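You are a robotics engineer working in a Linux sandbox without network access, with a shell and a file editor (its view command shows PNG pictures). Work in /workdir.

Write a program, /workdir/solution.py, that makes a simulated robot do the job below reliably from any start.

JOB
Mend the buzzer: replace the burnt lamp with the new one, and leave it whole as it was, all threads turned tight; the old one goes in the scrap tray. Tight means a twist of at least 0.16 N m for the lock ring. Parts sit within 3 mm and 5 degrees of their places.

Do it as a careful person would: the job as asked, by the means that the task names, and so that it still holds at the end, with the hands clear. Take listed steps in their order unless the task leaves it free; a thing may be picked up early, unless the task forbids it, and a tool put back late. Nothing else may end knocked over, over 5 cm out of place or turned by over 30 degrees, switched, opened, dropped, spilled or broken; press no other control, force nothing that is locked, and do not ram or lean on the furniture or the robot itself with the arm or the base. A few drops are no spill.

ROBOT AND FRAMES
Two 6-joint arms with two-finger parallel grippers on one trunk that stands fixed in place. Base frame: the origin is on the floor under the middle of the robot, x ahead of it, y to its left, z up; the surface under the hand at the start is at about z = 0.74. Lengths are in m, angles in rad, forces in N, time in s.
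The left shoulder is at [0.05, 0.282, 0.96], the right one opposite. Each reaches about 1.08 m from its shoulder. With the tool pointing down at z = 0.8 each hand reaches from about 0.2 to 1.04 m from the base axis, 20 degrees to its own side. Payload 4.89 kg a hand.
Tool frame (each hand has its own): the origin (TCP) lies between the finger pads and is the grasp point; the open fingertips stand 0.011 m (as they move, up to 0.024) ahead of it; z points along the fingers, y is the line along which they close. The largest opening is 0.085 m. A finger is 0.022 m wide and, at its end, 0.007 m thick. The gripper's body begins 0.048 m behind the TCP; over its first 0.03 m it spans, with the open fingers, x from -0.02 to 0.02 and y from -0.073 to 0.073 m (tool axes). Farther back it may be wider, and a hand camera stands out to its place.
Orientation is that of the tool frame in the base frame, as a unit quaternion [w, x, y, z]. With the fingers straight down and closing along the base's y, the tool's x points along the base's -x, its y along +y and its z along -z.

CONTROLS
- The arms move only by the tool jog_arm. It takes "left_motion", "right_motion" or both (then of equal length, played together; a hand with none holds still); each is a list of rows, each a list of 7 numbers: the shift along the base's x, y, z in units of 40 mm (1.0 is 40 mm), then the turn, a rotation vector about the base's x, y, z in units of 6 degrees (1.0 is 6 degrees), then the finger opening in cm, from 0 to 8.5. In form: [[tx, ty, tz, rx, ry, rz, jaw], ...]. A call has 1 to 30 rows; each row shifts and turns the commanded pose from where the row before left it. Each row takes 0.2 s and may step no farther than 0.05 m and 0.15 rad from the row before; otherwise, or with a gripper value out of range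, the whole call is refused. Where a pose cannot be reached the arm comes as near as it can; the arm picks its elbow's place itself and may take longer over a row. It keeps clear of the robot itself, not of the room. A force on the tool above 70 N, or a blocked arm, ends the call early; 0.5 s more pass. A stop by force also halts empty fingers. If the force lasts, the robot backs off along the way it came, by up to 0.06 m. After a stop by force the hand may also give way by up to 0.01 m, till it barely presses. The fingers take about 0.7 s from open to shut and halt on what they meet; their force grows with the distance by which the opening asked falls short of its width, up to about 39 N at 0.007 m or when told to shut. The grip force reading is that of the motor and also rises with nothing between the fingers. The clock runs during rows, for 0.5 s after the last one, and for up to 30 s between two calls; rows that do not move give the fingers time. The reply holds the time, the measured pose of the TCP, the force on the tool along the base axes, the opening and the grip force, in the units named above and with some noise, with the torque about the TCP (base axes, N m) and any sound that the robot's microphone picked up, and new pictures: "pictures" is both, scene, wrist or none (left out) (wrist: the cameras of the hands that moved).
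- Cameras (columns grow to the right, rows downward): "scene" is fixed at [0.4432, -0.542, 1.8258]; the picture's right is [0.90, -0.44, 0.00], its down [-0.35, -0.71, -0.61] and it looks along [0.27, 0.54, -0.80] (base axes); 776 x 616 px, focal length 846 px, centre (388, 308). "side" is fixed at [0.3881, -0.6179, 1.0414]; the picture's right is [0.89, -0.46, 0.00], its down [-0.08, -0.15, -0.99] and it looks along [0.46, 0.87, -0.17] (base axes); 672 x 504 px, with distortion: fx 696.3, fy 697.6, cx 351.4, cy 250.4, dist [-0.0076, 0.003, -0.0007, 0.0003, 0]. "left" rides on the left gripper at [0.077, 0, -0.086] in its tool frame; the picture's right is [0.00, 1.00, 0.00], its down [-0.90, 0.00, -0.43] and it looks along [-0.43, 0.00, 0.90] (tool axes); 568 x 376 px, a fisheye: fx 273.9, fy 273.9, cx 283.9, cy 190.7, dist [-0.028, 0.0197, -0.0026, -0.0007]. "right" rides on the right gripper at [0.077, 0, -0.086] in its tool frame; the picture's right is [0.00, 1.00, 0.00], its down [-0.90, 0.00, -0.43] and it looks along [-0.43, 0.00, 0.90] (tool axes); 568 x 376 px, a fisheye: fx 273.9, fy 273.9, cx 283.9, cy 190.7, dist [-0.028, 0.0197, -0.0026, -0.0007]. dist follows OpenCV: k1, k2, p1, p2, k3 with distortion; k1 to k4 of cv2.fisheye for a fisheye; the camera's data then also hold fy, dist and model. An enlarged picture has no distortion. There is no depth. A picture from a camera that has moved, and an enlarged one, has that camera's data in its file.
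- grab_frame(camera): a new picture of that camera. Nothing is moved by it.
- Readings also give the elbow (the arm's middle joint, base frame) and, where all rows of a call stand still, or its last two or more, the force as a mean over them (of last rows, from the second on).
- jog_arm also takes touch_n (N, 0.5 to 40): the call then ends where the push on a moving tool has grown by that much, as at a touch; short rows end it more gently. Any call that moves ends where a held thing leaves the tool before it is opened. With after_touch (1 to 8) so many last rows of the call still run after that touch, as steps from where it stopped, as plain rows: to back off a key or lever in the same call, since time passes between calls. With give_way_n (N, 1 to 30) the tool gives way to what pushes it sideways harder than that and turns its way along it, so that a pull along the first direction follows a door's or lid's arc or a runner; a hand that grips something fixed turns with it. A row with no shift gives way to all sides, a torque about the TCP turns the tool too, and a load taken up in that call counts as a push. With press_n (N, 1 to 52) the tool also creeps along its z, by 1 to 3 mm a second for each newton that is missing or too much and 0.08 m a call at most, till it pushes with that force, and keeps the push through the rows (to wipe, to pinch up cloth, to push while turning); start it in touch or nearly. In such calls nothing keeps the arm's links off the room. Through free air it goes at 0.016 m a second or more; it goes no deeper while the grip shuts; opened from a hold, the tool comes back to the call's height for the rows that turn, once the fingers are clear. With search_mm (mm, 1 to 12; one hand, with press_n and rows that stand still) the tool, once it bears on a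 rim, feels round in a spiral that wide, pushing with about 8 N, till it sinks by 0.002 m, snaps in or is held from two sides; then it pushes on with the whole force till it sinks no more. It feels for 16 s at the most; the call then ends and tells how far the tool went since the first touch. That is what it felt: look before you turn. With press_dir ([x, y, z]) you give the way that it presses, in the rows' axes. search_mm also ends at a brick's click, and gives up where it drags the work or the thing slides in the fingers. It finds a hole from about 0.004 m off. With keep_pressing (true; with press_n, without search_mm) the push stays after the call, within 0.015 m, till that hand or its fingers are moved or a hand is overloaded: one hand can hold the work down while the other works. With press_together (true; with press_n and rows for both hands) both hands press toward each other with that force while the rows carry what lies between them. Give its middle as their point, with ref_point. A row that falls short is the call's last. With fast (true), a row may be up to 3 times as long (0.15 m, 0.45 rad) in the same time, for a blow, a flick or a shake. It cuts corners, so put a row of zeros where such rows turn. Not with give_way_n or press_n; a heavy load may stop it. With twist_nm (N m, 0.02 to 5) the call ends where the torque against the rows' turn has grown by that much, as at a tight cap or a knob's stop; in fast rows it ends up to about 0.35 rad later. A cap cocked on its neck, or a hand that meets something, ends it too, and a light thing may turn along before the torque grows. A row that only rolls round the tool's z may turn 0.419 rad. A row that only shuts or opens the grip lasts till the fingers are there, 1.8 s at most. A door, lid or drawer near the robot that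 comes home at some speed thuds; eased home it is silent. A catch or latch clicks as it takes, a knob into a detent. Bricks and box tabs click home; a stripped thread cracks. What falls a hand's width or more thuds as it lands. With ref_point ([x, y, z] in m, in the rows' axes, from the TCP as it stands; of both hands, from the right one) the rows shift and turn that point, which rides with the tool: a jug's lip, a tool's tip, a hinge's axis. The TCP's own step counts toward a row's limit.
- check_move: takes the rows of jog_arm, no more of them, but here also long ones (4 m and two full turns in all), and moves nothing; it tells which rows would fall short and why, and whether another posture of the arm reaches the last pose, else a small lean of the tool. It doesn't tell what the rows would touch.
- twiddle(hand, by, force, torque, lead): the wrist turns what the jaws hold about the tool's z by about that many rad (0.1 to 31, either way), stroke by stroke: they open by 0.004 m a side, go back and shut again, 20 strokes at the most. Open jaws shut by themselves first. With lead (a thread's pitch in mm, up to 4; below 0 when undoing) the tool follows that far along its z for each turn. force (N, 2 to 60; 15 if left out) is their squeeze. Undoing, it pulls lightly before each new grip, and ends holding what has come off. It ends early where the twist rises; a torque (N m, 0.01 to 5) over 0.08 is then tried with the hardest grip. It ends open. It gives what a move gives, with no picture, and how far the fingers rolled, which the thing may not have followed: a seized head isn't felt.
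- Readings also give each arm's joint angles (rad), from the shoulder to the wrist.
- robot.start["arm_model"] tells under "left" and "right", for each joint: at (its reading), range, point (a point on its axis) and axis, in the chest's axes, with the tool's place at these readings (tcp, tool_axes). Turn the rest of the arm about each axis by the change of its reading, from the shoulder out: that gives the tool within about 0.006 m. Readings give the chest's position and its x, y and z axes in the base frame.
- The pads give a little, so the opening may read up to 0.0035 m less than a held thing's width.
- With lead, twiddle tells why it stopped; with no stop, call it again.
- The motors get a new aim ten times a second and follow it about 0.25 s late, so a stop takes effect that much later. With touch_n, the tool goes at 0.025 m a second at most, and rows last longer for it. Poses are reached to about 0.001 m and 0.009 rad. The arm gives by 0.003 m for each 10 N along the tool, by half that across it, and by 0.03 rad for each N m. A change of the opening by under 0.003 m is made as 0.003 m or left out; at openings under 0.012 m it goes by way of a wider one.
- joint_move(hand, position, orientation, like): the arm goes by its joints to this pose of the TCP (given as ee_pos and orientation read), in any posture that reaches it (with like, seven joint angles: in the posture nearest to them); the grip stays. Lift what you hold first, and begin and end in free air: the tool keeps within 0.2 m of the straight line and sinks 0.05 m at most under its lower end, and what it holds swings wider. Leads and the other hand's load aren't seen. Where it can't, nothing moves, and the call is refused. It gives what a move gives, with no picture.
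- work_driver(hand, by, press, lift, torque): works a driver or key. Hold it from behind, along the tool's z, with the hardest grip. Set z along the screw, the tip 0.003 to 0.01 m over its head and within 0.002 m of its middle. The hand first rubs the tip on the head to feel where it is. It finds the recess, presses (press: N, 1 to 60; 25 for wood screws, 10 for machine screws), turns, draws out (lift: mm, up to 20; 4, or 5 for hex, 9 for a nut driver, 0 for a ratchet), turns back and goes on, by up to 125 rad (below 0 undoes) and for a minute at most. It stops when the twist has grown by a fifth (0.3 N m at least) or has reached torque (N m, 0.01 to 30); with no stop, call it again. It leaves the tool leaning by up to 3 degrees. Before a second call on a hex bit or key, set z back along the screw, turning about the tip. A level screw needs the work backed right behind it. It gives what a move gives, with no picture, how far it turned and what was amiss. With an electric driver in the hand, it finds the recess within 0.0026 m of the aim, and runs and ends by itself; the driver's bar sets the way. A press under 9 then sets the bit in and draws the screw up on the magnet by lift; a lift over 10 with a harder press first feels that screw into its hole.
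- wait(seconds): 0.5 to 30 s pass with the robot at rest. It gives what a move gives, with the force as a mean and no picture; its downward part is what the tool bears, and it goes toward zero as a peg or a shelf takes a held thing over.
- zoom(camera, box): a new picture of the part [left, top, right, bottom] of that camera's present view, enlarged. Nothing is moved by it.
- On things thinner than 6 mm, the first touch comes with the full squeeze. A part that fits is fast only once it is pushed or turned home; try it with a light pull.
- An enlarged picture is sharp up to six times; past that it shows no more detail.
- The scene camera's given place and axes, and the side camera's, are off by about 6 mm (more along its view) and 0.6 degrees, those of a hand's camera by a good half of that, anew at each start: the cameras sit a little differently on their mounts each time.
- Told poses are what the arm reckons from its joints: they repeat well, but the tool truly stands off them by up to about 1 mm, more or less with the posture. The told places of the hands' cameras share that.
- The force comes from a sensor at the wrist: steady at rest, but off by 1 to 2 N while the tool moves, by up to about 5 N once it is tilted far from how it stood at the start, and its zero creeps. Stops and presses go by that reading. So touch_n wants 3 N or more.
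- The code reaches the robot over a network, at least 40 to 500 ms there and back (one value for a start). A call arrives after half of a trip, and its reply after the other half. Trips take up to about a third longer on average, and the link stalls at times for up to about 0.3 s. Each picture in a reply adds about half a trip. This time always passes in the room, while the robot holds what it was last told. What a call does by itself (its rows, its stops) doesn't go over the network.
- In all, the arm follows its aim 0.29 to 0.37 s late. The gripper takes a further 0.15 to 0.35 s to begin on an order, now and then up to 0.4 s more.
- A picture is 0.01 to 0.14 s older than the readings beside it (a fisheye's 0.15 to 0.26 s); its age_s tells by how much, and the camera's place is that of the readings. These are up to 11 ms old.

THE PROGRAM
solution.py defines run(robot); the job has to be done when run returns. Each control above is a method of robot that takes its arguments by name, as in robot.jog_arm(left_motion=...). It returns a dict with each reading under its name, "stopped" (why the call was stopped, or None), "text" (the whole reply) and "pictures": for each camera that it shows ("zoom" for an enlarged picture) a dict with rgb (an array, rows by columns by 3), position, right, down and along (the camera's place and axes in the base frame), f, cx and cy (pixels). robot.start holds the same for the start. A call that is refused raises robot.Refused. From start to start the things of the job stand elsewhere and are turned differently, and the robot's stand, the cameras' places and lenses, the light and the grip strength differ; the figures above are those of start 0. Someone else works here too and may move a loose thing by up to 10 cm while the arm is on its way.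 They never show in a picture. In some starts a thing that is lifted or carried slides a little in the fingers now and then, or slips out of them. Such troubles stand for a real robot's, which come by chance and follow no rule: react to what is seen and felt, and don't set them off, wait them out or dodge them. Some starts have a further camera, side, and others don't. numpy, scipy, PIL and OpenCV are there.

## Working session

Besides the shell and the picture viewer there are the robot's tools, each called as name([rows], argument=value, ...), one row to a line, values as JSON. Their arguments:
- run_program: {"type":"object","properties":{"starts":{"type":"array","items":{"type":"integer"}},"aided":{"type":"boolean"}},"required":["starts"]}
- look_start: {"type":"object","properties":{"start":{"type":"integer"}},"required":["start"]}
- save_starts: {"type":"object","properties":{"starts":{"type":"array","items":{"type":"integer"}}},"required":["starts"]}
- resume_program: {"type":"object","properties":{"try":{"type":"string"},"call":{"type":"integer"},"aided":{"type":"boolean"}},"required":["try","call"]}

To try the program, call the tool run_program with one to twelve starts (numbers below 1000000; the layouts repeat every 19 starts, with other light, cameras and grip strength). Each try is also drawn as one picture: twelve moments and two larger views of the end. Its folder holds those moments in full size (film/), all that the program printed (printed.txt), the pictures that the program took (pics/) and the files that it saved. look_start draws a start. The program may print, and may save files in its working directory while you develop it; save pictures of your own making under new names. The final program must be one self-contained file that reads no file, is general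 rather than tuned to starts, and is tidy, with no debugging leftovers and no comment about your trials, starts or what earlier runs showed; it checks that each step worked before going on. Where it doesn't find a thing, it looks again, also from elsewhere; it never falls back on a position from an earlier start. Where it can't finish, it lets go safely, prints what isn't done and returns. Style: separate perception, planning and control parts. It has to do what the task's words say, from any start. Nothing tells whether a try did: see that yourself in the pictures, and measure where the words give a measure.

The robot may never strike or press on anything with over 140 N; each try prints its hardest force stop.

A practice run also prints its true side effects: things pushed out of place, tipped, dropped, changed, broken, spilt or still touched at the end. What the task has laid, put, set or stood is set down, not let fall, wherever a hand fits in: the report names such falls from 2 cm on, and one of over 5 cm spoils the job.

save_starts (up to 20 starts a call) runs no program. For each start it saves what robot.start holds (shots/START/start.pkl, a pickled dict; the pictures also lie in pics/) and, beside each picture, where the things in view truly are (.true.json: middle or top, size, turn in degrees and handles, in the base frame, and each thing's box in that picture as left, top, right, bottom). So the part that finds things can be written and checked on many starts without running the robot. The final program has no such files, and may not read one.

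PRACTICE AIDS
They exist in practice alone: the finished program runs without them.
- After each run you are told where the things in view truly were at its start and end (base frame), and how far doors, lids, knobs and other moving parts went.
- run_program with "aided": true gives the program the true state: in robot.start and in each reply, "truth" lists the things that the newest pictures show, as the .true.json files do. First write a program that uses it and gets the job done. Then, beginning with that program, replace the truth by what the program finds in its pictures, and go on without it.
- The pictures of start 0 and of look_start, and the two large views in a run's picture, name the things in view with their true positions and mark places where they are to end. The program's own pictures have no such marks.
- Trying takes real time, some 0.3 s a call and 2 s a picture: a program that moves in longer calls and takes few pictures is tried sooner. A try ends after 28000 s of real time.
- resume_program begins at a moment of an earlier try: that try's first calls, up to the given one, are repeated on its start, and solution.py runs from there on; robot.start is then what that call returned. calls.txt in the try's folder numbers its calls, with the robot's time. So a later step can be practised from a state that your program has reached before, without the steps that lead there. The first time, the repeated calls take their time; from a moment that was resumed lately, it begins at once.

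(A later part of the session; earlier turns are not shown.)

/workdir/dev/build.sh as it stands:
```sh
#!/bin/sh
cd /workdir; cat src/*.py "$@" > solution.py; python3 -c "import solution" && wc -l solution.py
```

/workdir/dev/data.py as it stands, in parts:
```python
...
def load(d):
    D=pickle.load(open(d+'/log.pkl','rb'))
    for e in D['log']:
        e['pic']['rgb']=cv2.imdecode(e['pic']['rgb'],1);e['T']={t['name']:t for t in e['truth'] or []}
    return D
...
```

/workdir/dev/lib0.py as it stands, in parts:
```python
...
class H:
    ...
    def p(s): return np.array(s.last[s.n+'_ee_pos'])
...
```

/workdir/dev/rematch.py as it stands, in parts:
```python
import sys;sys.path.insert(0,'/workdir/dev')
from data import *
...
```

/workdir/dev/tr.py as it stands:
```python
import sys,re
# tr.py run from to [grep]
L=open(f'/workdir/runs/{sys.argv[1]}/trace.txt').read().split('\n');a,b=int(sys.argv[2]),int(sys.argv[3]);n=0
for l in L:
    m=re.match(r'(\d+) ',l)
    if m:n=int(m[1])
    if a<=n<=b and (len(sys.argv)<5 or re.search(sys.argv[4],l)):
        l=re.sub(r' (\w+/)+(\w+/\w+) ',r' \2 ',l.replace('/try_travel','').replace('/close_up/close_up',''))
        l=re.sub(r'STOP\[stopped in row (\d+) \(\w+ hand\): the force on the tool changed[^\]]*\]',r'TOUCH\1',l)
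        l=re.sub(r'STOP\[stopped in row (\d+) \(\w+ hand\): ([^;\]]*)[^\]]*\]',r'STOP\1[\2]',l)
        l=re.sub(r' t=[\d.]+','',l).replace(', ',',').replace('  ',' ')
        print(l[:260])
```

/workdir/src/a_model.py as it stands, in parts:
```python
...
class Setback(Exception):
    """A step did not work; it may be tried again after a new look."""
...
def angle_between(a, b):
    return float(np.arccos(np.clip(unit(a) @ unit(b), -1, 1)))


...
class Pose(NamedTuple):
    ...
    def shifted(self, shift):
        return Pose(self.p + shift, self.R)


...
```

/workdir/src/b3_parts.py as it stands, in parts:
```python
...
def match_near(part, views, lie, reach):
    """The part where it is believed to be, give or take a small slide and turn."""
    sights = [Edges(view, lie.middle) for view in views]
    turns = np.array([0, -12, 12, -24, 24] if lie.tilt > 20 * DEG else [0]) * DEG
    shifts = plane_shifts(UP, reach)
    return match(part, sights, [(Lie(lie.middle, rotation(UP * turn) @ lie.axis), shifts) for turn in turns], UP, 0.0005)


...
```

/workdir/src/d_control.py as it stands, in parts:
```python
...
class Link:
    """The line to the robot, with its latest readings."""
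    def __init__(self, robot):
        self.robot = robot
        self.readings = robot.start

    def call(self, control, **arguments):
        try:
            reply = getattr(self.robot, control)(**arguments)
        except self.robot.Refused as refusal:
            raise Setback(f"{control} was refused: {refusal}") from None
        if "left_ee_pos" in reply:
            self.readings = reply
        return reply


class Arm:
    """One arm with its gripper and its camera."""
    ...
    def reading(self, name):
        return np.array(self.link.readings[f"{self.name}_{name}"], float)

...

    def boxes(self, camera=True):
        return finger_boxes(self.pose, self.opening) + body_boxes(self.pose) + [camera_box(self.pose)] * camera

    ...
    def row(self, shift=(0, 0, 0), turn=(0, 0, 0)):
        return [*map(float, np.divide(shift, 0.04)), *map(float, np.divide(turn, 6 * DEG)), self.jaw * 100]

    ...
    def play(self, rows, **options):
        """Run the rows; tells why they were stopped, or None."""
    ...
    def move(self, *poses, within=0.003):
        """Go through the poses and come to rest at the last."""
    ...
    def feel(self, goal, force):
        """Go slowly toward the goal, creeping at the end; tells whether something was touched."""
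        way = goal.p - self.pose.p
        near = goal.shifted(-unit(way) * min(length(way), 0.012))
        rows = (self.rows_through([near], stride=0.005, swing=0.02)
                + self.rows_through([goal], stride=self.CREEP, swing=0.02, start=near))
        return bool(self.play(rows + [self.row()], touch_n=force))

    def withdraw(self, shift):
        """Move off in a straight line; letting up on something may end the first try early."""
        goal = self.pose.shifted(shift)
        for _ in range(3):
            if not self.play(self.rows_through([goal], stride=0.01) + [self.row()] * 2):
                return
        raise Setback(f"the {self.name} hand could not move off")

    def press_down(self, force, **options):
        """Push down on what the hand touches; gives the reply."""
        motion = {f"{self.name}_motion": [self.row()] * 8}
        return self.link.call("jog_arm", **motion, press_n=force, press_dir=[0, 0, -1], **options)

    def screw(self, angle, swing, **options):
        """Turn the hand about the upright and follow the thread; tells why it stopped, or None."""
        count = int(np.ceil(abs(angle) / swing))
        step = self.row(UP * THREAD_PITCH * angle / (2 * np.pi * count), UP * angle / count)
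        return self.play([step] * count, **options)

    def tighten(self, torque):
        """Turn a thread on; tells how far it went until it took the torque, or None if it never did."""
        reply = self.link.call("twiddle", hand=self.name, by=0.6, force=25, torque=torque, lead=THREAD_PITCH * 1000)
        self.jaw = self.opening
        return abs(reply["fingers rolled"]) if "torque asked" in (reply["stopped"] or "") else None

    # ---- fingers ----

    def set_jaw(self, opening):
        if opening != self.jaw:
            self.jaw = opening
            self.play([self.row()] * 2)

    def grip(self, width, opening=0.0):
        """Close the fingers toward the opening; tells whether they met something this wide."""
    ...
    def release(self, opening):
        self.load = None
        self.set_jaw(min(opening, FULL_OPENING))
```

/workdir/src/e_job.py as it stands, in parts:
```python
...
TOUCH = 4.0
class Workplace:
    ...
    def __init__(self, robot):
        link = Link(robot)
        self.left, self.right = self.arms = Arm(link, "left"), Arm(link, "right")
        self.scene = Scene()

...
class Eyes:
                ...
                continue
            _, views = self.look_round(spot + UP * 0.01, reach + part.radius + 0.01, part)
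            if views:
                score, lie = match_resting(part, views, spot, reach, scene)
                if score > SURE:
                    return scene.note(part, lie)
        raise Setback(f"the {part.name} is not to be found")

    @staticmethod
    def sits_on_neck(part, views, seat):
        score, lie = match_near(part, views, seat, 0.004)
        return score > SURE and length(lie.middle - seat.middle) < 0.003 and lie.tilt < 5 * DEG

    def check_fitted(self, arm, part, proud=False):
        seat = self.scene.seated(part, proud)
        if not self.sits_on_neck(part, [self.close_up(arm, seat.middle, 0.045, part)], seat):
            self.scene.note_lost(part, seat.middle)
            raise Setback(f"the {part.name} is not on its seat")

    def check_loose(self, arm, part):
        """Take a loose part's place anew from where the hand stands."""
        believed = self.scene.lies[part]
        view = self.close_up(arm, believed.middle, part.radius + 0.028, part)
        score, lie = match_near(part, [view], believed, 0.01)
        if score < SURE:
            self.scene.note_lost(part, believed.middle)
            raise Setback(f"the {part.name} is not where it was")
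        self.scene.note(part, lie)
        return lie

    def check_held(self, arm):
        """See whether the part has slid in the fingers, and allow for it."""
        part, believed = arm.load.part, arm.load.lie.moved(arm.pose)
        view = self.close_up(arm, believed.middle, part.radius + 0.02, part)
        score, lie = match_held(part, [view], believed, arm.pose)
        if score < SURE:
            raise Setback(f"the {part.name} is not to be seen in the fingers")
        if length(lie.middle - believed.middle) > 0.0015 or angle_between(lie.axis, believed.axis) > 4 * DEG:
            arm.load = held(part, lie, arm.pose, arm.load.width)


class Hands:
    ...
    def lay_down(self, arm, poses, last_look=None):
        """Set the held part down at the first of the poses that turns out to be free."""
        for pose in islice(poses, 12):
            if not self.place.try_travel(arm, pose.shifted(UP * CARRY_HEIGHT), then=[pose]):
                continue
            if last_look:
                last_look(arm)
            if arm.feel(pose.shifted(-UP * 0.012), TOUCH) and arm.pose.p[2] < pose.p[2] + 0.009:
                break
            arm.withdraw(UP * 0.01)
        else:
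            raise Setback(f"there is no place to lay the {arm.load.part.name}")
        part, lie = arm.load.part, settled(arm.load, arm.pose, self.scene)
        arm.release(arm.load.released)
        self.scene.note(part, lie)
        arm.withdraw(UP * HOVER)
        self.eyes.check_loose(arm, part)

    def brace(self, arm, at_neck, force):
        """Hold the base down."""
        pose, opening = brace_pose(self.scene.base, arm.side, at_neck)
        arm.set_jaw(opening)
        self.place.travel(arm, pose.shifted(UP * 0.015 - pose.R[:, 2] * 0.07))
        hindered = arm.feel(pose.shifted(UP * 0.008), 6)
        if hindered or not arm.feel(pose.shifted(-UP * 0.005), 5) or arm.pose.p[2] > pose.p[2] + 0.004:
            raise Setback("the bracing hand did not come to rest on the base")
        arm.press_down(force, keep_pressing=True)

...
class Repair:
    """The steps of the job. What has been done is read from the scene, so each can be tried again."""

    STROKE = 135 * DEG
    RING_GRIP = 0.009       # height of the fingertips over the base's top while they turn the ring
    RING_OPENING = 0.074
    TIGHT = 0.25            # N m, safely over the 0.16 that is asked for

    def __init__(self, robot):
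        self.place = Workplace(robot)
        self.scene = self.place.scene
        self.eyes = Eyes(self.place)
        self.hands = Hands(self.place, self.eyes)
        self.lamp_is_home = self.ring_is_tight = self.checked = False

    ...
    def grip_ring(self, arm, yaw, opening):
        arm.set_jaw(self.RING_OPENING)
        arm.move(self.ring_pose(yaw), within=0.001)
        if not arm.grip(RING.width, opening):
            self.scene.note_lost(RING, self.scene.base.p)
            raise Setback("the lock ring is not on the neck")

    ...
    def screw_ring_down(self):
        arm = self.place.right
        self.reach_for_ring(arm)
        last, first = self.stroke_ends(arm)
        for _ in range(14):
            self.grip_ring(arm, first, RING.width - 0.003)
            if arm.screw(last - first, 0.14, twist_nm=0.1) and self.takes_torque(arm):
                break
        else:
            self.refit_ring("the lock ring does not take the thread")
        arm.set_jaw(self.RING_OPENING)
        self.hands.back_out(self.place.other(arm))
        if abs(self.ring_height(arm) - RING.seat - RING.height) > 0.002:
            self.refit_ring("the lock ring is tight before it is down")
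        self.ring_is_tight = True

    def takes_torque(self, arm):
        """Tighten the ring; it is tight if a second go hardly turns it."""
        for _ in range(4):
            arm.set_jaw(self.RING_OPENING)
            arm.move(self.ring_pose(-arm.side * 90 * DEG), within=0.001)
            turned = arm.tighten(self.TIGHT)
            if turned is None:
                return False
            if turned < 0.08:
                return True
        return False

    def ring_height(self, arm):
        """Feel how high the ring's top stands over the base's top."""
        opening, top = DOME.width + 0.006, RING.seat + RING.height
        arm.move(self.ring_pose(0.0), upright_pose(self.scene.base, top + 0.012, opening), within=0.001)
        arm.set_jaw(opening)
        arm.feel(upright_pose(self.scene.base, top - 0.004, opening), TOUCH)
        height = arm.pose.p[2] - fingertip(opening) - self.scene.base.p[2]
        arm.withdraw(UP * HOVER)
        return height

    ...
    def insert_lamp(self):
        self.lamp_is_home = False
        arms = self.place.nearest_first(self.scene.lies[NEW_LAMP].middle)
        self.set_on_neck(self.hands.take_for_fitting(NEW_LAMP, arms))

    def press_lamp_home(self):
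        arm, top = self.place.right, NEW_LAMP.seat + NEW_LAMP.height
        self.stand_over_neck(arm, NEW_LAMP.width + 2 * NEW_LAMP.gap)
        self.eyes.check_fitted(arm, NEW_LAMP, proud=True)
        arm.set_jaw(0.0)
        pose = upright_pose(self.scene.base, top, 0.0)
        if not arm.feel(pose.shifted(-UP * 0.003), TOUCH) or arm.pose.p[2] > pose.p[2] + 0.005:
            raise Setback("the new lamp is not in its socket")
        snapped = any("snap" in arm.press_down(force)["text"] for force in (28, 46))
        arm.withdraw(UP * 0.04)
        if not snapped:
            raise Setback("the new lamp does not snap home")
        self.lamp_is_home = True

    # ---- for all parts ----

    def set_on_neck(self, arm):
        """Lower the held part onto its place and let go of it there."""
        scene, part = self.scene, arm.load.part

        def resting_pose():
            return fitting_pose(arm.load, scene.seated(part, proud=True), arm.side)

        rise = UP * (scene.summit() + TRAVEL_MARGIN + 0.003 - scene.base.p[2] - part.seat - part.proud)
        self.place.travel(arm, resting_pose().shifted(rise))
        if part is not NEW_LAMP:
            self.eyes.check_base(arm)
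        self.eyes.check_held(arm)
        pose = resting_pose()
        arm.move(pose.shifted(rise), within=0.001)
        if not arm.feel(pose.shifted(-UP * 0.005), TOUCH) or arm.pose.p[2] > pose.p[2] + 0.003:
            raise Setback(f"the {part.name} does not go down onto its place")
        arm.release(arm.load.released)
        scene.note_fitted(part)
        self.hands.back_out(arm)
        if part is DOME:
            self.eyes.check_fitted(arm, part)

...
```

```bash
cd /workdir && python3 - <<'EOF'
import re
def sub(path, old, new, count=1):
    s=open(path).read()
    assert s.count(old)>=1, (path, old)
    assert count!=1 or s.count(old)==1, (path, old, s.count(old))
    open(path,'w').write(s.replace(old,new))
open('dev/ed.py','w').write('''def sub(path, old, new, count=1):
    path='/workdir/src/'+path if '/' not in path else path
    s=open(path).read()
    assert s.count(old)>=1, (path, old)
    assert count!=1 or s.count(old)==1, (path, old, s.count(old))
    open(path,'w').write(s.replace(old,new))
def between(path, start, end, new):
    path='/workdir/src/'+path if '/' not in path else path
    s=open(path).read()
    assert s.count(start)==1,(start,s.count(start))
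    a=s.index(start);b=s.index(end,a+len(start)) if end else len(s)
    open(path,'w').write(s[:a]+new+s[b:])
''')
EOF
python3 - <<'EOF'
import sys;sys.path.insert(0,'/workdir/dev')
from ed import *
sub('d_control.py','''        self.readings = robot.start

''','''        self.readings = robot.start
        self.heard = ""     # the sounds since this was last cleared

''')
sub('d_control.py','''            self.readings = reply
''','''            self.readings = reply
        self.heard += "".join(line for line in reply["text"].splitlines() if line.startswith("heard"))
''')
sub('d_control.py','''    def boxes(self, camera=True):''','''    def twist(self, samples=1):
        """The torque on the hand about the upright; a firm grip makes single readings chatter."""
        values = [self.reading("torque")[2]]
        for _ in range(samples - 1):
            self.link.call("wait", seconds=0.5)
            values.append(self.reading("torque")[2])
        return float(np.median(values))

    def boxes(self, camera=True):''')
between('d_control.py','''    def press_down(self''','''    # ---- fingers ----''','''    def press_down(self, force, **options):
        """Push down on what the hand touches."""
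        self.play([self.row()] * 8, press_n=force, press_dir=[0, 0, -1], **options)

    def screw(self, angle, swing, **options):
        """Turn the hand about the upright and follow the thread; tells why it stopped, or None."""
        count = int(np.ceil(abs(angle) / swing))
        step = self.row(UP * THREAD_PITCH * angle / (2 * np.pi * count), UP * angle / count)
        return self.play([step] * count + [self.row()], **options)

''')
sub('e_job.py','''        link = Link(robot)
        self.left, self.right = self.arms = Arm(link, "left"), Arm(link, "right")''','''        self.link = Link(robot)
        self.left, self.right = self.arms = Arm(self.link, "left"), Arm(self.link, "right")''')
sub('e_job.py','''    TIGHT = 0.25 ''','''    TIGHT = 0.32 ''')
sub('e_job.py','RING.width - 0.003)','RING.width - 0.004)')
between('e_job.py','''    def takes_torque(self''','''    def ring_height''','''    def takes_torque(self, arm):
        """Turn the ring on by small steps in a firm grip; tells whether it came to bear the tight torque."""
        arm.set_jaw(self.RING_OPENING)
        idle = arm.twist(samples=3)
        self.grip_ring(arm, -arm.side * 90 * DEG, 0.0)
        for _ in range(30):
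            arm.screw(-1.2 * DEG, 0.6 * DEG)
            if arm.twist() - idle > self.TIGHT and arm.twist(samples=5) - idle > self.TIGHT:
                return True
        return False

''')
sub('e_job.py','''        self.lamp_is_home = False
        arms =''','''        self.lamp_is_home, self.place.link.heard = False, ""
        arms =''')
between('e_job.py','''        if not arm.feel(pose.shifted(-UP * 0.003), TOUCH) or arm.pose.p[2] > pose.p[2] + 0.005:''','''    # ---- for all parts''','''        if not arm.feel(pose.shifted(-UP * 0.003), TOUCH) or arm.pose.p[2] > pose.p[2] + 0.005:
            raise Setback("the new lamp is not in its socket")
        for force in (28, 46):
            arm.press_down(force)
            if "snap" in self.place.link.heard:
                break
        else:
            if arm.pose.p[2] > pose.p[2]:
                raise Setback("the new lamp does not go home")
        arm.withdraw(UP * 0.04)
        self.lamp_is_home = True

''')
between('e_job.py','''        self.eyes.check_held(arm)
        pose = resting_pose()''','''        arm.release(arm.load.released)
        scene.note_fitted''','''        for aside in (0 * X, 0 * X, Y, -Y, X, -X):
            self.eyes.check_held(arm)
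            pose = resting_pose().shifted(aside * 0.0025)
            arm.move(pose.shifted(rise), within=0.001)
            if self.hands.lower(arm, pose):
                break
            arm.withdraw(pose.p + rise - arm.pose.p)
        else:
            raise Setback(f"the {part.name} does not go down onto its place")
''')
sub('e_job.py','''    def brace(self, arm, at_neck''','''    @staticmethod
    def lower(arm, pose):
        """Lower a part until it rests at the pose, pushing a little where a chamfer has to guide it."""
        if not arm.feel(pose.shifted(-UP * 0.005), TOUCH):
            return False
        for _ in range(3):
            height = arm.pose.p[2]
            if height < pose.p[2] + 0.003:
                return True
            arm.feel(pose.shifted(-UP * 0.005), 10)
            if arm.pose.p[2] > height - 0.0005:
                break
        return arm.pose.p[2] < pose.p[2] + 0.003

    def brace(self, arm, at_neck''')
sub('e_job.py','''believed.middle) > 0.0015 or angle_between(lie.axis, believed.axis) > 4 * DEG''','''believed.middle) > 0.003 or angle_between(lie.axis, believed.axis) > 5 * DEG''')
sub('b3_parts.py','''for turn in turns], UP, 0.0005)''','''for turn in turns], UP, 0.0001)''')
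EOF
dev/build.sh dev/log.py
```

```text
2052 solution.py
```

run_program(starts=[1,2,3,5,6,7,8,10,11,13,14,18], aided=true)

```text
start 1: the program ran to its end; ended at 922 s after 509 calls; force stops 0; side effects: none; picture: runs/023_start1/film.png
truly, at the start (base frame, m): red dome middle [0.735, -0.05, 0.811], turned -90.0 degrees; new lamp middle [0.842, -0.113, 0.747], turned -164.0 degrees; lock ring middle [0.735, -0.05, 0.79], turned -90.0 degrees; buzz scrap top [0.744, 0.149, 0.744], turned -63.0 degrees; scrap tray middle [0.744, 0.149, 0.754], turned -63.0 degrees; lamp holder middle [0.715, -0.25, 0.748], turned -90.0 degrees; buzzer base middle [0.735, -0.05, 0.768], turned -90.0 degrees
truly, at the end (base frame, m): red dome middle [0.735, -0.05, 0.811], turned -77.0 degrees; new lamp middle [0.735, -0.05, 0.804], turned -100.0 degrees; lock ring middle [0.735, -0.05, 0.789], turned 93.0 degrees; burnt lamp middle [0.731, 0.143, 0.752], turned 120.0 degrees; buzz scrap top [0.744, 0.149, 0.744], turned -63.0 degrees; lamp holder middle [0.715, -0.25, 0.748], turned -90.0 degrees; scrap tray middle [0.744, 0.149, 0.754], turned -63.0 degrees; buzzer base middle [0.735, -0.05, 0.768], turned -90.0 degrees
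[170] Setback: the fingers missed the burnt lamp
[307] Setback: the buzzer is not where it was
[330] Setback: the buzzer is not where it was
[369] Setback: the right hand was stopped: stopped in row 3 (left hand): the held thing left the tool; the commanded pose is now the measured one
[394] Setback: the buzzer is not where it was
[509] The buzzer is mended.
calls 509 pics 81 cpu 29 t 921.7

start 2: the program ran to its end; ended at 699 s after 395 calls; force stops 0; side effects: none; picture: runs/023_start2/film.png
truly, at the start (base frame, m): red dome middle [0.735, 0.0, 0.811], turned -90.0 degrees; new lamp middle [0.618, 0.058, 0.747], turned 51.0 degrees; lock ring middle [0.735, 0.0, 0.79], turned -90.0 degrees; buzz scrap top [0.744, 0.198, 0.744], turned -104.0 degrees; lamp holder middle [0.715, -0.2, 0.748], turned -90.0 degrees; buzzer base middle [0.735, 0.0, 0.768], turned -90.0 degrees; scrap tray middle [0.744, 0.198, 0.754], turned -104.0 degrees
truly, at the end (base frame, m): red dome middle [0.6, -0.17, 0.761], turned -90.0 degrees; new lamp middle [0.618, 0.058, 0.747], turned 51.0 degrees; lock ring middle [0.579, -0.05, 0.748], turned -90.0 degrees; burnt lamp middle [0.723, 0.2, 0.752], turned 89.0 degrees; buzz scrap top [0.744, 0.198, 0.744], turned -104.0 degrees; lamp holder middle [0.715, -0.2, 0.748], turned -90.0 degrees; scrap tray middle [0.744, 0.198, 0.754], turned -104.0 degrees
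[191] Setback: the burnt lamp is not where it was
[223] Setback: no hand can get at the burnt lamp
[240] Setback: no hand can get at the burnt lamp
[257] Setback: no hand can get at the burnt lamp
[274] Setback: no hand can get at the burnt lamp
[291] Setback: no hand can get at the burnt lamp
[308] Setback: no hand can get at the burnt lamp
[325] Setback: no hand can get at the burnt lamp
[342] Setback: no hand can get at the burnt lamp
[359] Setback: no hand can get at the burnt lamp
[376] Setback: no hand can get at the burnt lamp
[393] Setback: no hand can get at the burnt lamp
[395] Not done: put the burnt lamp in the tray; put the new lamp in; press the new lamp home; put the dome on; put the lock ring on; turn the lock ring tight; check t
calls 395 pics 90 cpu 39 t 699.4

start 3: the program ran to its end; ended at 987 s after 426 calls; force stops 0; side effects: none; picture: runs/023_start3/film.png
truly, at the start (base frame, m): red dome middle [0.735, 0.0, 0.811], turned -90.0 degrees; new lamp middle [0.761, -0.264, 0.747], turned 1.0 degrees; lock ring middle [0.735, 0.0, 0.79], turned -90.0 degrees; buzz scrap top [0.625, 0.206, 0.744], turned -70.0 degrees; lamp holder middle [0.715, -0.2, 0.748], turned -90.0 degrees; scrap tray middle [0.625, 0.206, 0.754], turned -70.0 degrees; buzzer base middle [0.735, 0.0, 0.768], turned -90.0 degrees; leaflet middle [0.96, -0.128, 0.873], turned -79.0 degrees
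truly, at the end (base frame, m): red dome middle [0.735, 0.0, 0.811], turned -89.0 degrees; new lamp middle [0.735, 0.0, 0.804], turned -99.0 degrees; lock ring middle [0.735, 0.0, 0.789], turned -132.0 degrees; burnt lamp middle [0.613, 0.196, 0.752], turned 120.0 degrees; buzz scrap top [0.625, 0.206, 0.744], turned -70.0 degrees; scrap tray middle [0.625, 0.206, 0.754], turned -70.0 degrees; lamp holder middle [0.715, -0.2, 0.748], turned -90.0 degrees
[90] Setback: the right hand was stopped: stopped in row 3 (left hand): the held thing left the tool; the commanded pose is now the measured one
[126] Setback: the fingers met something beside the lock ring
[426] The buzzer is mended.
calls 426 pics 62 cpu 23 t 986.6

start 5: the program ran to its end; ended at 1082 s after 475 calls; force stops 0; side effects: none; picture: runs/023_start5/film.png
truly, at the start (base frame, m): red dome middle [0.735, -0.05, 0.811], turned -90.0 degrees; new lamp middle [0.6, -0.086, 0.747], turned 76.0 degrees; lock ring middle [0.735, -0.05, 0.79], turned -90.0 degrees; buzz scrap top [0.635, 0.165, 0.744], turned -68.0 degrees; scrap tray middle [0.635, 0.165, 0.754], turned -68.0 degrees; lamp holder middle [0.715, -0.25, 0.748], turned -90.0 degrees; buzzer base middle [0.735, -0.05, 0.768], turned -90.0 degrees
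truly, at the end (base frame, m): red dome middle [0.735, -0.049, 0.811], turned -81.0 degrees; new lamp middle [0.735, -0.049, 0.804], turned -100.0 degrees; lock ring middle [0.735, -0.049, 0.789], turned -125.0 degrees; burnt lamp middle [0.624, 0.153, 0.751], turned 118.0 degrees; buzz scrap top [0.635, 0.165, 0.744], turned -68.0 degrees; lamp holder middle [0.715, -0.25, 0.748], turned -90.0 degrees; scrap tray middle [0.635, 0.165, 0.754], turned -68.0 degrees; buzzer base middle [0.735, -0.049, 0.768], turned -90.0 degrees
[178] Setback: the fingers missed the burnt lamp
[219] Setback: the fingers missed the burnt lamp
[475] The buzzer is mended.
calls 475 pics 64 cpu 25 t 1081.8

start 6: the program ran to its end; ended at 4834 s after 2224 calls; force stops 0; side effects: none; picture: runs/023_start6/film.png
truly, at the start (base frame, m): red dome middle [0.785, -0.05, 0.811], turned -90.0 degrees; new lamp middle [0.885, -0.184, 0.747], turned -127.0 degrees; lock ring middle [0.785, -0.05, 0.79], turned -90.0 degrees; buzz scrap top [0.87, 0.172, 0.744], turned -120.0 degrees; lamp holder middle [0.765, -0.25, 0.748], turned -90.0 degrees; buzzer base middle [0.785, -0.05, 0.768], turned -90.0 degrees
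truly, at the end (base frame, m): red dome middle [0.783, -0.052, 0.811], turned -88.0 degrees; new lamp middle [0.783, -0.052, 0.804], turned -103.0 degrees; lock ring middle [0.641, 0.061, 0.748], turned 29.0 degrees; burnt lamp middle [0.869, 0.168, 0.752], turned 150.0 degrees; buzz scrap top [0.87, 0.172, 0.744], turned -120.0 degrees; lamp holder middle [0.765, -0.25, 0.748], turned -90.0 degrees
[12] Setback: the buzzer is not to be seen
[425] Setback: the lock ring is tight before it is down
[595] Setback: the lock ring is tight before it is down
[784] Setback: the lock ring is tight before it is down
[960] Setback: the lock ring is tight before it is down
[1155] Setback: the lock ring is tight before it is down
[1341] Setback: the lock ring is tight before it is down
[1538] Setback: the lock ring is tight before it is down
[1718] Setback: the lock ring is tight before it is down
[1865] Setback: the right hand was stopped: stopped in row 3 (left hand): the held thing left the tool; the commanded pose is now the measured one
[2029] Setback: the lock ring is tight before it is down
[2221] Setback: the lock ring is tight before it is down
[2224] Not done: put the lock ring on; turn the lock ring tight; check the work and clear the hands
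calls 2224 pics 157 cpu 65 t 4834.1

start 7: the program ran to its end; ended at 846 s after 353 calls; force stops 0; side effects: none; picture: runs/023_start7/film.png
truly, at the start (base frame, m): red dome middle [0.785, 0.05, 0.811], turned -90.0 degrees; new lamp middle [0.688, -0.057, 0.747], turned -11.0 degrees; lock ring middle [0.785, 0.05, 0.79], turned -90.0 degrees; buzz scrap top [0.783, 0.301, 0.744], turned -118.0 degrees; scrap tray middle [0.783, 0.301, 0.754], turned -118.0 degrees; lamp holder middle [0.765, -0.15, 0.748], turned -90.0 degrees
truly, at the end (base frame, m): red dome middle [0.785, 0.049, 0.811], turned -87.0 degrees; new lamp middle [0.785, 0.05, 0.804], turned -89.0 degrees; lock ring middle [0.785, 0.05, 0.789], turned 95.0 degrees; burnt lamp middle [0.783, 0.297, 0.752], turned -119.0 degrees; buzz scrap top [0.783, 0.301, 0.744], turned -118.0 degrees; scrap tray middle [0.783, 0.301, 0.754], turned -118.0 degrees; lamp holder middle [0.765, -0.15, 0.748], turned -90.0 degrees
[353] The buzzer is mended.
calls 353 pics 48 cpu 16 t 846.3

start 8: the program ran to its end; ended at 708 s after 356 calls; force stops 0; side effects: none; picture: runs/023_start8/film.png
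truly, at the start (base frame, m): red dome middle [0.785, 0.05, 0.811], turned -90.0 degrees; new lamp middle [0.579, -0.147, 0.747], turned 92.0 degrees; lock ring middle [0.785, 0.05, 0.79], turned -90.0 degrees; buzz scrap top [0.82, 0.274, 0.744], turned -62.0 degrees; lamp holder middle [0.765, -0.15, 0.748], turned -90.0 degrees; scrap tray middle [0.82, 0.274, 0.754], turned -62.0 degrees; buzzer base middle [0.785, 0.05, 0.768], turned -90.0 degrees; leaflet middle [1.035, 0.168, 0.873], turned -95.0 degrees
truly, at the end (base frame, m): red dome middle [0.785, 0.05, 0.811], turned -90.0 degrees; new lamp middle [0.785, 0.05, 0.804], turned -91.0 degrees; lock ring middle [0.785, 0.05, 0.789], turned 94.0 degrees; burnt lamp middle [0.819, 0.271, 0.752], turned 120.0 degrees; buzz scrap top [0.82, 0.274, 0.744], turned -62.0 degrees; scrap tray middle [0.82, 0.274, 0.754], turned -62.0 degrees; lamp holder middle [0.765, -0.15, 0.748], turned -90.0 degrees
[356] The buzzer is mended.
calls 356 pics 48 cpu 15 t 708.2

start 10: the program ran to its end; ended at 829 s after 389 calls; force stops 0; side effects: none; picture: runs/023_start10/film.png
truly, at the start (base frame, m): red dome middle [0.735, 0.05, 0.811], turned -90.0 degrees; new lamp middle [0.643, -0.11, 0.747], turned -101.0 degrees; lock ring middle [0.735, 0.05, 0.79], turned -90.0 degrees; buzz scrap top [0.649, 0.229, 0.744], turned -118.0 degrees; scrap tray middle [0.649, 0.229, 0.754], turned -118.0 degrees; lamp holder middle [0.602, -0.048, 0.748], turned -81.0 degrees; buzzer base middle [0.735, 0.05, 0.768], turned -90.0 degrees
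truly, at the end (base frame, m): red dome middle [0.735, 0.051, 0.811], turned -86.0 degrees; new lamp middle [0.735, 0.05, 0.804], turned -100.0 degrees; lock ring middle [0.735, 0.05, 0.789], turned -164.0 degrees; burnt lamp middle [0.638, 0.233, 0.752], turned -120.0 degrees; buzz scrap top [0.649, 0.229, 0.744], turned -118.0 degrees; scrap tray middle [0.649, 0.229, 0.754], turned -118.0 degrees; lamp holder middle [0.602, -0.048, 0.748], turned -81.0 degrees; buzzer base middle [0.735, 0.05, 0.768], turned -90.0 degrees
[259] Setback: the lock ring is not where it was
[389] The buzzer is mended.
calls 389 pics 58 cpu 24 t 828.6

start 11: the program ran to its end; ended at 937 s after 408 calls; force stops 0; side effects: none; picture: runs/023_start11/film.png
truly, at the start (base frame, m): red dome middle [0.785, 0.05, 0.811], turned -90.0 degrees; new lamp middle [0.809, -0.262, 0.747], turned -91.0 degrees; lock ring middle [0.785, 0.05, 0.79], turned -90.0 degrees; buzz scrap top [0.786, 0.264, 0.744], turned -100.0 degrees; scrap tray middle [0.786, 0.264, 0.754], turned -100.0 degrees; lamp holder middle [0.765, -0.15, 0.748], turned -90.0 degrees; buzzer base middle [0.785, 0.05, 0.768], turned -90.0 degrees; leaflet middle [0.978, 0.07, 0.873], turned -89.0 degrees
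truly, at the end (base frame, m): red dome middle [0.785, 0.05, 0.811], turned -90.0 degrees; new lamp middle [0.785, 0.05, 0.804], turned -89.0 degrees; lock ring middle [0.785, 0.05, 0.79], turned -90.0 degrees; burnt lamp middle [0.784, 0.262, 0.752], turned 90.0 degrees; buzz scrap top [0.786, 0.264, 0.744], turned -100.0 degrees; scrap tray middle [0.786, 0.264, 0.754], turned -100.0 degrees; lamp holder middle [0.765, -0.15, 0.748], turned -90.0 degrees
[268] Setback: the fingers met something beside the lock ring
[303] Setback: the fingers met something beside the lock ring
[408] The buzzer is mended.
calls 408 pics 60 cpu 19 t 936.5

start 13: the program ran to its end; ended at 736 s after 348 calls; force stops 0; side effects: none; picture: runs/023_start13/film.png
truly, at the start (base frame, m): red dome middle [0.735, 0.0, 0.811], turned -90.0 degrees; new lamp middle [0.864, -0.057, 0.747], turned 100.0 degrees; lock ring middle [0.735, 0.0, 0.79], turned -90.0 degrees; buzz scrap top [0.757, 0.172, 0.744], turned -102.0 degrees; lamp holder middle [0.715, -0.2, 0.748], turned -90.0 degrees; scrap tray middle [0.757, 0.172, 0.754], turned -102.0 degrees; buzzer base middle [0.735, 0.0, 0.768], turned -90.0 degrees
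truly, at the end (base frame, m): red dome middle [0.735, 0.0, 0.811], turned -90.0 degrees; new lamp middle [0.735, 0.0, 0.804], turned -91.0 degrees; lock ring middle [0.735, 0.0, 0.789], turned 94.0 degrees; burnt lamp middle [0.74, 0.174, 0.752], turned -90.0 degrees; buzz scrap top [0.758, 0.173, 0.744], turned -102.0 degrees; lamp holder middle [0.715, -0.2, 0.748], turned -90.0 degrees; scrap tray middle [0.758, 0.173, 0.754], turned -102.0 degrees
[348] The buzzer is mended.
calls 348 pics 50 cpu 17 t 735.6

start 14: the program ran to its end; ended at 765 s after 355 calls; force stops 0; side effects: none; picture: runs/023_start14/film.png
truly, at the start (base frame, m): red dome middle [0.735, 0.0, 0.811], turned -90.0 degrees; new lamp middle [0.853, -0.212, 0.747], turned -89.0 degrees; lock ring middle [0.735, 0.0, 0.79], turned -90.0 degrees; buzz scrap top [0.811, 0.243, 0.744], turned -103.0 degrees; lamp holder middle [0.715, -0.2, 0.748], turned -90.0 degrees; scrap tray middle [0.811, 0.243, 0.754], turned -103.0 degrees; buzzer base middle [0.735, 0.0, 0.768], turned -90.0 degrees
truly, at the end (base frame, m): red dome middle [0.735, 0.001, 0.811], turned -90.0 degrees; new lamp middle [0.735, 0.001, 0.804], turned -97.0 degrees; lock ring middle [0.735, 0.001, 0.79], turned -88.0 degrees; burnt lamp middle [0.807, 0.242, 0.752], turned -89.0 degrees; buzz scrap top [0.811, 0.243, 0.744], turned -103.0 degrees; lamp holder middle [0.715, -0.2, 0.748], turned -90.0 degrees; scrap tray middle [0.811, 0.243, 0.754], turned -103.0 degrees
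[355] The buzzer is mended.
calls 355 pics 48 cpu 15 t 764.9

start 18: the program ran to its end; ended at 1115 s after 541 calls; force stops 0; side effects: none; picture: runs/023_start18/film.png
truly, at the start (base frame, m): red dome middle [0.735, -0.05, 0.811], turned -90.0 degrees; new lamp middle [0.575, -0.214, 0.747], turned 173.0 degrees; lock ring middle [0.735, -0.05, 0.79], turned -90.0 degrees; buzz scrap top [0.765, 0.156, 0.744], turned -122.0 degrees; lamp holder middle [0.617, -0.243, 0.748], turned -84.0 degrees; scrap tray middle [0.765, 0.156, 0.754], turned -122.0 degrees; buzzer base middle [0.735, -0.05, 0.768], turned -90.0 degrees
truly, at the end (base frame, m): red dome middle [0.735, -0.05, 0.811], turned -90.0 degrees; new lamp middle [0.735, -0.05, 0.804], turned -103.0 degrees; lock ring middle [0.735, -0.05, 0.789], turned 94.0 degrees; burnt lamp middle [0.763, 0.161, 0.752], turned -117.0 degrees; buzz scrap top [0.765, 0.156, 0.744], turned -122.0 degrees; lamp holder middle [0.617, -0.243, 0.748], turned -84.0 degrees; scrap tray middle [0.765, 0.156, 0.754], turned -122.0 degrees; buzzer base middle [0.735, -0.05, 0.768], turned -90.0 degrees
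[87] Setback: the fingers met something beside the lock ring
[127] Setback: the right hand was stopped: stopped in row 9 (left hand): the held thing left the tool; the commanded pose is now the measured one
[193] Setback: the right hand was stopped: stopped in row 2 (left hand): the held thing left the tool; the commanded pose is now the measured one
[274] Setback: the fingers missed the burnt lamp
[419] Setback: the fingers met something beside the lock ring
[541] The buzzer is mended.
calls 541 pics 81 cpu 28 t 1114.4
```

```bash
cd /workdir; python3 dev/tr.py 023_start1 158 172 | cut -c1-230; echo; python3 dev/tr.py 023_start5 172 178 | cut -c1-230;  echo; python3 dev/tr.py 023_start5 214 219 | cut -c1-230; echo;  python3 dev/tr.py 023_start18 269 274 | cut -c1-230
```

```text
158 travel/move L p=[0.7348,-0.0487,0.878] yaw=0 lean=0 F=[0.1,0.2,0.4] Tz=-0.01 w=0.03 g=0.1
159 stand_over_neck/check_base pic#27 >> burnt lamp[0.735,-0.05,0.804]y-90.0t0
  fit_base [4] [ 0.735 -0.0493 0.779 ] yaw=0.2 misfit=0.30 err=[0. 0.7]
160 stand_over_neck/move L p=[0.7351,-0.0497,0.8779] yaw=0 lean=0 F=[0.2,0.2,0.5] Tz=-0.01 w=0.03 g=0.0
161 pull_lamp/check_fitted pic#28
  match_near burnt lamp pics[28] q=0.47 at [ 0.735 -0.0494 0.8052] tilt=0 head=5 vs believed [-0.1 -0. -0. ] 0.1deg err=[-0.  0.6 1.2] truetilt=0 (0.2s)
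163 travel/move L p=[0.7355,0.013,0.9185] yaw=-90 lean=30 F=[-0.3,0.4,0.1] Tz=0.02 w=0.03 g=0.0
164 brace/set_jaw R p=[0.5501,-0.3607,1.0211] yaw=0 lean=0 F=[-0.8,0.0,0.4] Tz=-0.02 w=0.0652 g=0.1
166 travel/move R p=[0.7351,-0.1057,0.8645] yaw=90 lean=45 F=[-0.1,-1.7,-1.5] Tz=-0.02 w=0.0652 g=0.1
167 brace/feel R p=[0.7343,-0.0575,0.8072] yaw=90 lean=45 F=[-0.5,-1.5,-1.2] Tz=-0.05 w=0.0652 g=0.1
168 brace/feel R p=[0.7352,-0.0575,0.7986] yaw=90 lean=45 F=[0.9,-1.7,-0.5] Tz=0.03 w=0.0652 g=0.0 TOUCH8
169 brace/press_down R p=[0.7366,-0.059,0.7983] yaw=90 lean=46 F=[-2.3,-4.8,30.2] Tz=-0.07 w=0.0656 g=9.8
170 pull_lamp/feel L p=[0.7346,-0.0166,0.8686] yaw=-90 lean=30 F=[-0.1,0.4,0.6] Tz=0.0 w=0.03 g=0.2 STOP12[the held thing left the tool]
=== Setback: the fingers missed the burnt lamp
171 back_out/withdraw R p=[0.735,-0.1006,0.8396] yaw=90 lean=45 F=[0.2,-1.1,-1.8] Tz=0.0 w=0.0664 g=0.0
172 survey/set_jaw L p=[0.7351,-0.0166,0.8678] yaw=-90 lean=30 F=[-0.2,0.6,0.4] Tz=0.01 w=0.0853 g=0.1

172 brace/set_jaw R p=[0.5502,-0.3595,1.0198] yaw=0 lean=0 F=[-0.1,0.6,-0.1] Tz=0.0 w=0.0649 g=0.0
174 travel/move R p=[0.7346,-0.1075,0.8627] yaw=90 lean=45 F=[-2.3,-1.1,-1.7] Tz=-0.23 w=0.0649 g=0.1
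175 brace/feel R p=[0.7346,-0.0581,0.8073] yaw=90 lean=45 F=[-2.1,-1.2,-1.5] Tz=-0.23 w=0.0649 g=0.1
176 brace/feel R p=[0.7352,-0.0573,0.7979] yaw=90 lean=45 F=[-2.3,-0.7,-0.4] Tz=-0.23 w=0.0649 g=0.2 TOUCH9
177 brace/press_down R p=[0.7366,-0.0578,0.7973] yaw=90 lean=46 F=[-4.9,-2.1,32.1] Tz=0.18 w=0.0663 g=7.6
178 pull_lamp/feel L p=[0.7348,-0.0404,0.8263] yaw=-90 lean=30 F=[1.0,-0.2,0.1] Tz=-0.04 w=0.0299 g=0.0 STOP24[the held thing left the tool]
=== Setback: the fingers missed the burnt lamp

215 travel/move R p=[0.736,-0.107,0.8639] yaw=90 lean=45 F=[-2.3,-1.0,-1.6] Tz=-0.24 w=0.0663 g=0.2
216 brace/feel R p=[0.7348,-0.0577,0.807] yaw=90 lean=45 F=[-2.6,-1.1,-1.6] Tz=-0.27 w=0.0663 g=0.1
217 brace/feel R p=[0.7347,-0.0573,0.7975] yaw=90 lean=45 F=[-2.5,-1.1,-0.6] Tz=-0.22 w=0.0663 g=0.1 TOUCH8
218 brace/press_down R p=[0.7358,-0.0587,0.7968] yaw=90 lean=46 F=[-5.2,-2.0,30.1] Tz=-0.18 w=0.0683 g=7.1
219 pull_lamp/feel L p=[0.7351,-0.0429,0.8224] yaw=-90 lean=30 F=[1.6,0.9,0.1] Tz=-0.09 w=0.0299 g=0.0 STOP28[the held thing left the tool]
=== Setback: the fingers missed the burnt lamp

270 travel/move R p=[0.7345,-0.1073,0.8647] yaw=90 lean=45 F=[-2.6,-0.9,1.1] Tz=-0.31 w=0.0653 g=0.0
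271 brace/feel R p=[0.7347,-0.0583,0.8068] yaw=90 lean=45 F=[-2.5,-1.0,1.0] Tz=-0.32 w=0.0653 g=0.0
272 brace/feel R p=[0.7347,-0.0575,0.7983] yaw=90 lean=45 F=[-2.8,-0.9,2.5] Tz=-0.31 w=0.0653 g=0.6 TOUCH9
273 brace/press_down R p=[0.7355,-0.0578,0.7977] yaw=90 lean=46 F=[-8.1,-2.4,31.4] Tz=-0.43 w=0.0673 g=8.4
274 pull_lamp/feel L p=[0.7343,0.0101,0.9142] yaw=-90 lean=30 F=[1.7,1.2,-1.2] Tz=-0.09 w=0.0297 g=0.0 STOP2[the held thing left the tool]
=== Setback: the fingers missed the burnt lamp
```

```bash
cd /workdir && python3 dev/tr.py 023_start3 84 91 | cut -c1-230; echo; python3 dev/tr.py 023_start3 119 126 | cut -c1-230; echo; python3 dev/tr.py 023_start11 263 268 | cut -c1-230; echo;  python3 dev/tr.py 023_start18 82 87 | cut -c1-230
```

```text
85 travel/move L p=[0.7339,0.1155,0.8598] yaw=-90 lean=45 F=[2.0,0.8,1.3] Tz=-0.23 w=0.0804 g=0.0
86 brace/feel L p=[0.7355,0.0663,0.8031] yaw=-90 lean=45 F=[1.6,0.6,1.3] Tz=-0.19 w=0.0804 g=0.0
87 brace/feel L p=[0.7347,0.0658,0.7944] yaw=-90 lean=45 F=[1.0,-0.2,2.3] Tz=-0.11 w=0.0804 g=0.2 TOUCH9
88 brace/press_down L p=[0.7358,0.0649,0.7922] yaw=-91 lean=46 F=[2.0,-2.5,17.2] Tz=-0.02 w=0.0863 g=2.4
89 reach_for_ring/feel R p=[0.7344,0.0002,0.807] yaw=0 lean=0 F=[0.6,-0.2,0.8] Tz=0.01 w=0.0743 g=0.0
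90 grip_ring/move R p=[0.7352,0.0008,0.8065] yaw=0 lean=0 F=[0.8,0.2,0.5] Tz=0.0 w=0.0743 g=0.3 STOP3[the held thing left the tool]
=== Setback: the right hand was stopped: stopped in row 3 (left hand): the held thing left the tool; the commanded pose is now the measured one
91 back_out/withdraw L p=[0.7348,0.0726,0.7949] yaw=-91 lean=45 F=[1.4,0.0,0.8] Tz=-0.18 w=0.0804 g=0.1 STOP2[the held thing left the tool]

119 stand_over_neck/move R p=[0.7357,0.0003,0.8689] yaw=0 lean=1 F=[0.4,0.1,-0.1] Tz=0.01 w=0.0743 g=0.0
120 brace/set_jaw L p=[0.5504,0.3606,1.0196] yaw=-0 lean=0 F=[-0.5,-0.6,-0.2] Tz=-0.03 w=0.0804 g=0.1
122 travel/move L p=[0.7349,0.1154,0.8605] yaw=-90 lean=45 F=[1.4,0.4,0.8] Tz=-0.15 w=0.0804 g=0.0
123 brace/feel L p=[0.735,0.0658,0.8034] yaw=-91 lean=45 F=[1.6,0.1,1.4] Tz=-0.17 w=0.0804 g=0.1
124 brace/feel L p=[0.7352,0.0656,0.7944] yaw=-90 lean=45 F=[1.1,0.8,2.3] Tz=-0.15 w=0.0804 g=0.1 TOUCH8
125 brace/press_down L p=[0.7357,0.0644,0.7919] yaw=-90 lean=46 F=[0.2,-4.0,16.6] Tz=-0.06 w=0.0876 g=3.6
126 reach_for_ring/feel R p=[0.7354,0.0007,0.8383] yaw=0 lean=1 F=[0.8,-0.1,0.4] Tz=0.01 w=0.0743 g=0.1 STOP7[the held thing left the tool]
=== Setback: the fingers met something beside the lock ring

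264 travel/move L p=[0.7865,0.166,0.8607] yaw=-90 lean=45 F=[0.8,3.5,-0.7] Tz=-0.06 w=0.0802 g=0.1
265 brace/feel L p=[0.7845,0.117,0.805] yaw=-90 lean=45 F=[0.9,3.3,-0.2] Tz=-0.08 w=0.0802 g=0.0
266 brace/feel L p=[0.7863,0.1163,0.7948] yaw=-90 lean=45 F=[0.2,3.3,0.5] Tz=0.01 w=0.0802 g=0.6 TOUCH8
267 brace/press_down L p=[0.7872,0.1177,0.7952] yaw=-90 lean=45 F=[-4.0,4.2,21.7] Tz=0.26 w=0.0785 g=8.8
268 reach_for_ring/feel R p=[0.7852,0.0515,0.8631] yaw=0 lean=0 F=[-0.2,0.5,0.2] Tz=0.0 w=0.0748 g=0.2 STOP2[the held thing left the tool]
=== Setback: the fingers met something beside the lock ring

83 travel/move L p=[0.7339,0.0653,0.8599] yaw=-90 lean=45 F=[2.0,1.0,-1.8] Tz=-0.18 w=0.0805 g=0.0
84 brace/feel L p=[0.7337,0.0169,0.804] yaw=-90 lean=45 F=[2.4,0.9,-1.4] Tz=-0.21 w=0.0805 g=0.1
85 brace/feel L p=[0.7348,0.0159,0.7949] yaw=-90 lean=45 F=[2.4,0.9,0.0] Tz=-0.16 w=0.0805 g=0.1 TOUCH8
86 brace/press_down L p=[0.7353,0.0163,0.7944] yaw=-91 lean=46 F=[-0.5,6.1,22.4] Tz=-0.27 w=0.0825 g=14.8
87 reach_for_ring/feel R p=[0.7342,-0.0493,0.8427] yaw=0 lean=0 F=[-0.2,0.9,0.4] Tz=0.01 w=0.0742 g=0.2 STOP7[the held thing left the tool]
=== Setback: the fingers met something beside the lock ring
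```

```bash
cd /workdir && python3 dev/tr.py 023_start2 178 226 'match|===|strays|lay_down|tray_share|release' | cut -c1-250; python3 dev/tr.py 023_start2 178 226 'pic#' | cut -c1-100 | tr '\n' ';'
```

```text
185 lay_down/move L p=[0.7401,0.2017,0.8043] yaw=-0 lean=34 F=[0.6,-1.8,-1.9] Tz=-0.14 w=0.0149 g=41.6 >> burnt lamp[0.726,0.202,0.79]y27.0t63
186 check_tray/picture pic#29
  tray_share 1.00
187 lay_down/feel L p=[0.7401,0.2006,0.7702] yaw=0 lean=34 F=[1.4,-1.1,-0.8] Tz=-0.1 w=0.0149 g=41.5 TOUCH10 >> burnt lamp[0.726,0.2,0.756]y27.0t63
188 lay_down/feel R p=[0.5499,-0.3604,1.02] yaw=0 lean=0 F=[0.4,0.8,-0.6] Tz=0.03 w=0.0651 g=0.1
189 release/set_jaw L p=[0.7401,0.2006,0.7702] yaw=0 lean=34 F=[1.1,-1.8,-1.5] Tz=-0.14 w=0.0295 g=0.1 >> burnt lamp[0.723,0.2,0.752]y89.0t90
190 lay_down/withdraw L p=[0.7401,0.2006,0.8201] yaw=0 lean=34 F=[0.8,-1.2,-1.8] Tz=-0.11 w=0.0295 g=0.0
191 lay_down/check_loose pic#30
  match_near burnt lamp pics[30] q=0.18 at [0.7229 0.1994 0.752 ] tilt=90 head=4 vs believed [-3.4 -1.1 -0. ] 3.8deg err=[-0.1 -0.6 0. ] truetilt=90 (0.4s)
=== Setback: the burnt lamp is not where it was
  strays [(1.008,-0.069,58112),(1.115,0.082,112)]
  match_resting burnt lamp pics[36,37] q=0.11 at [0.7233 0.2004 0.7512] tilt=93 head=-1 err=[ 0.3 0.4 -0.8] truetilt=90 (2.6s)
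  match_resting burnt lamp pics[38,39] q=0.37 at [0.7321 0.0073 0.7848] tilt=86 head=-80 err=[  9.1 -192.7  32.8] truetilt=90 (1.7s)
=== Step: put the burnt lamp in the tray
=== Setback: no hand can get at the burnt lamp
186 check_tray/picture pic#29;191 lay_down/check_loose pic#30;199 survey/picture pic#31;200 survey/picture pic#32;205 survey/picture pic#33;206 survey/picture pic#34;211 find_base/look_round pic#35;214 search/look_round pic#36;217 search/look_round pic#37;220 search/look_round pic#38;223 search/look_round pic#39;
```

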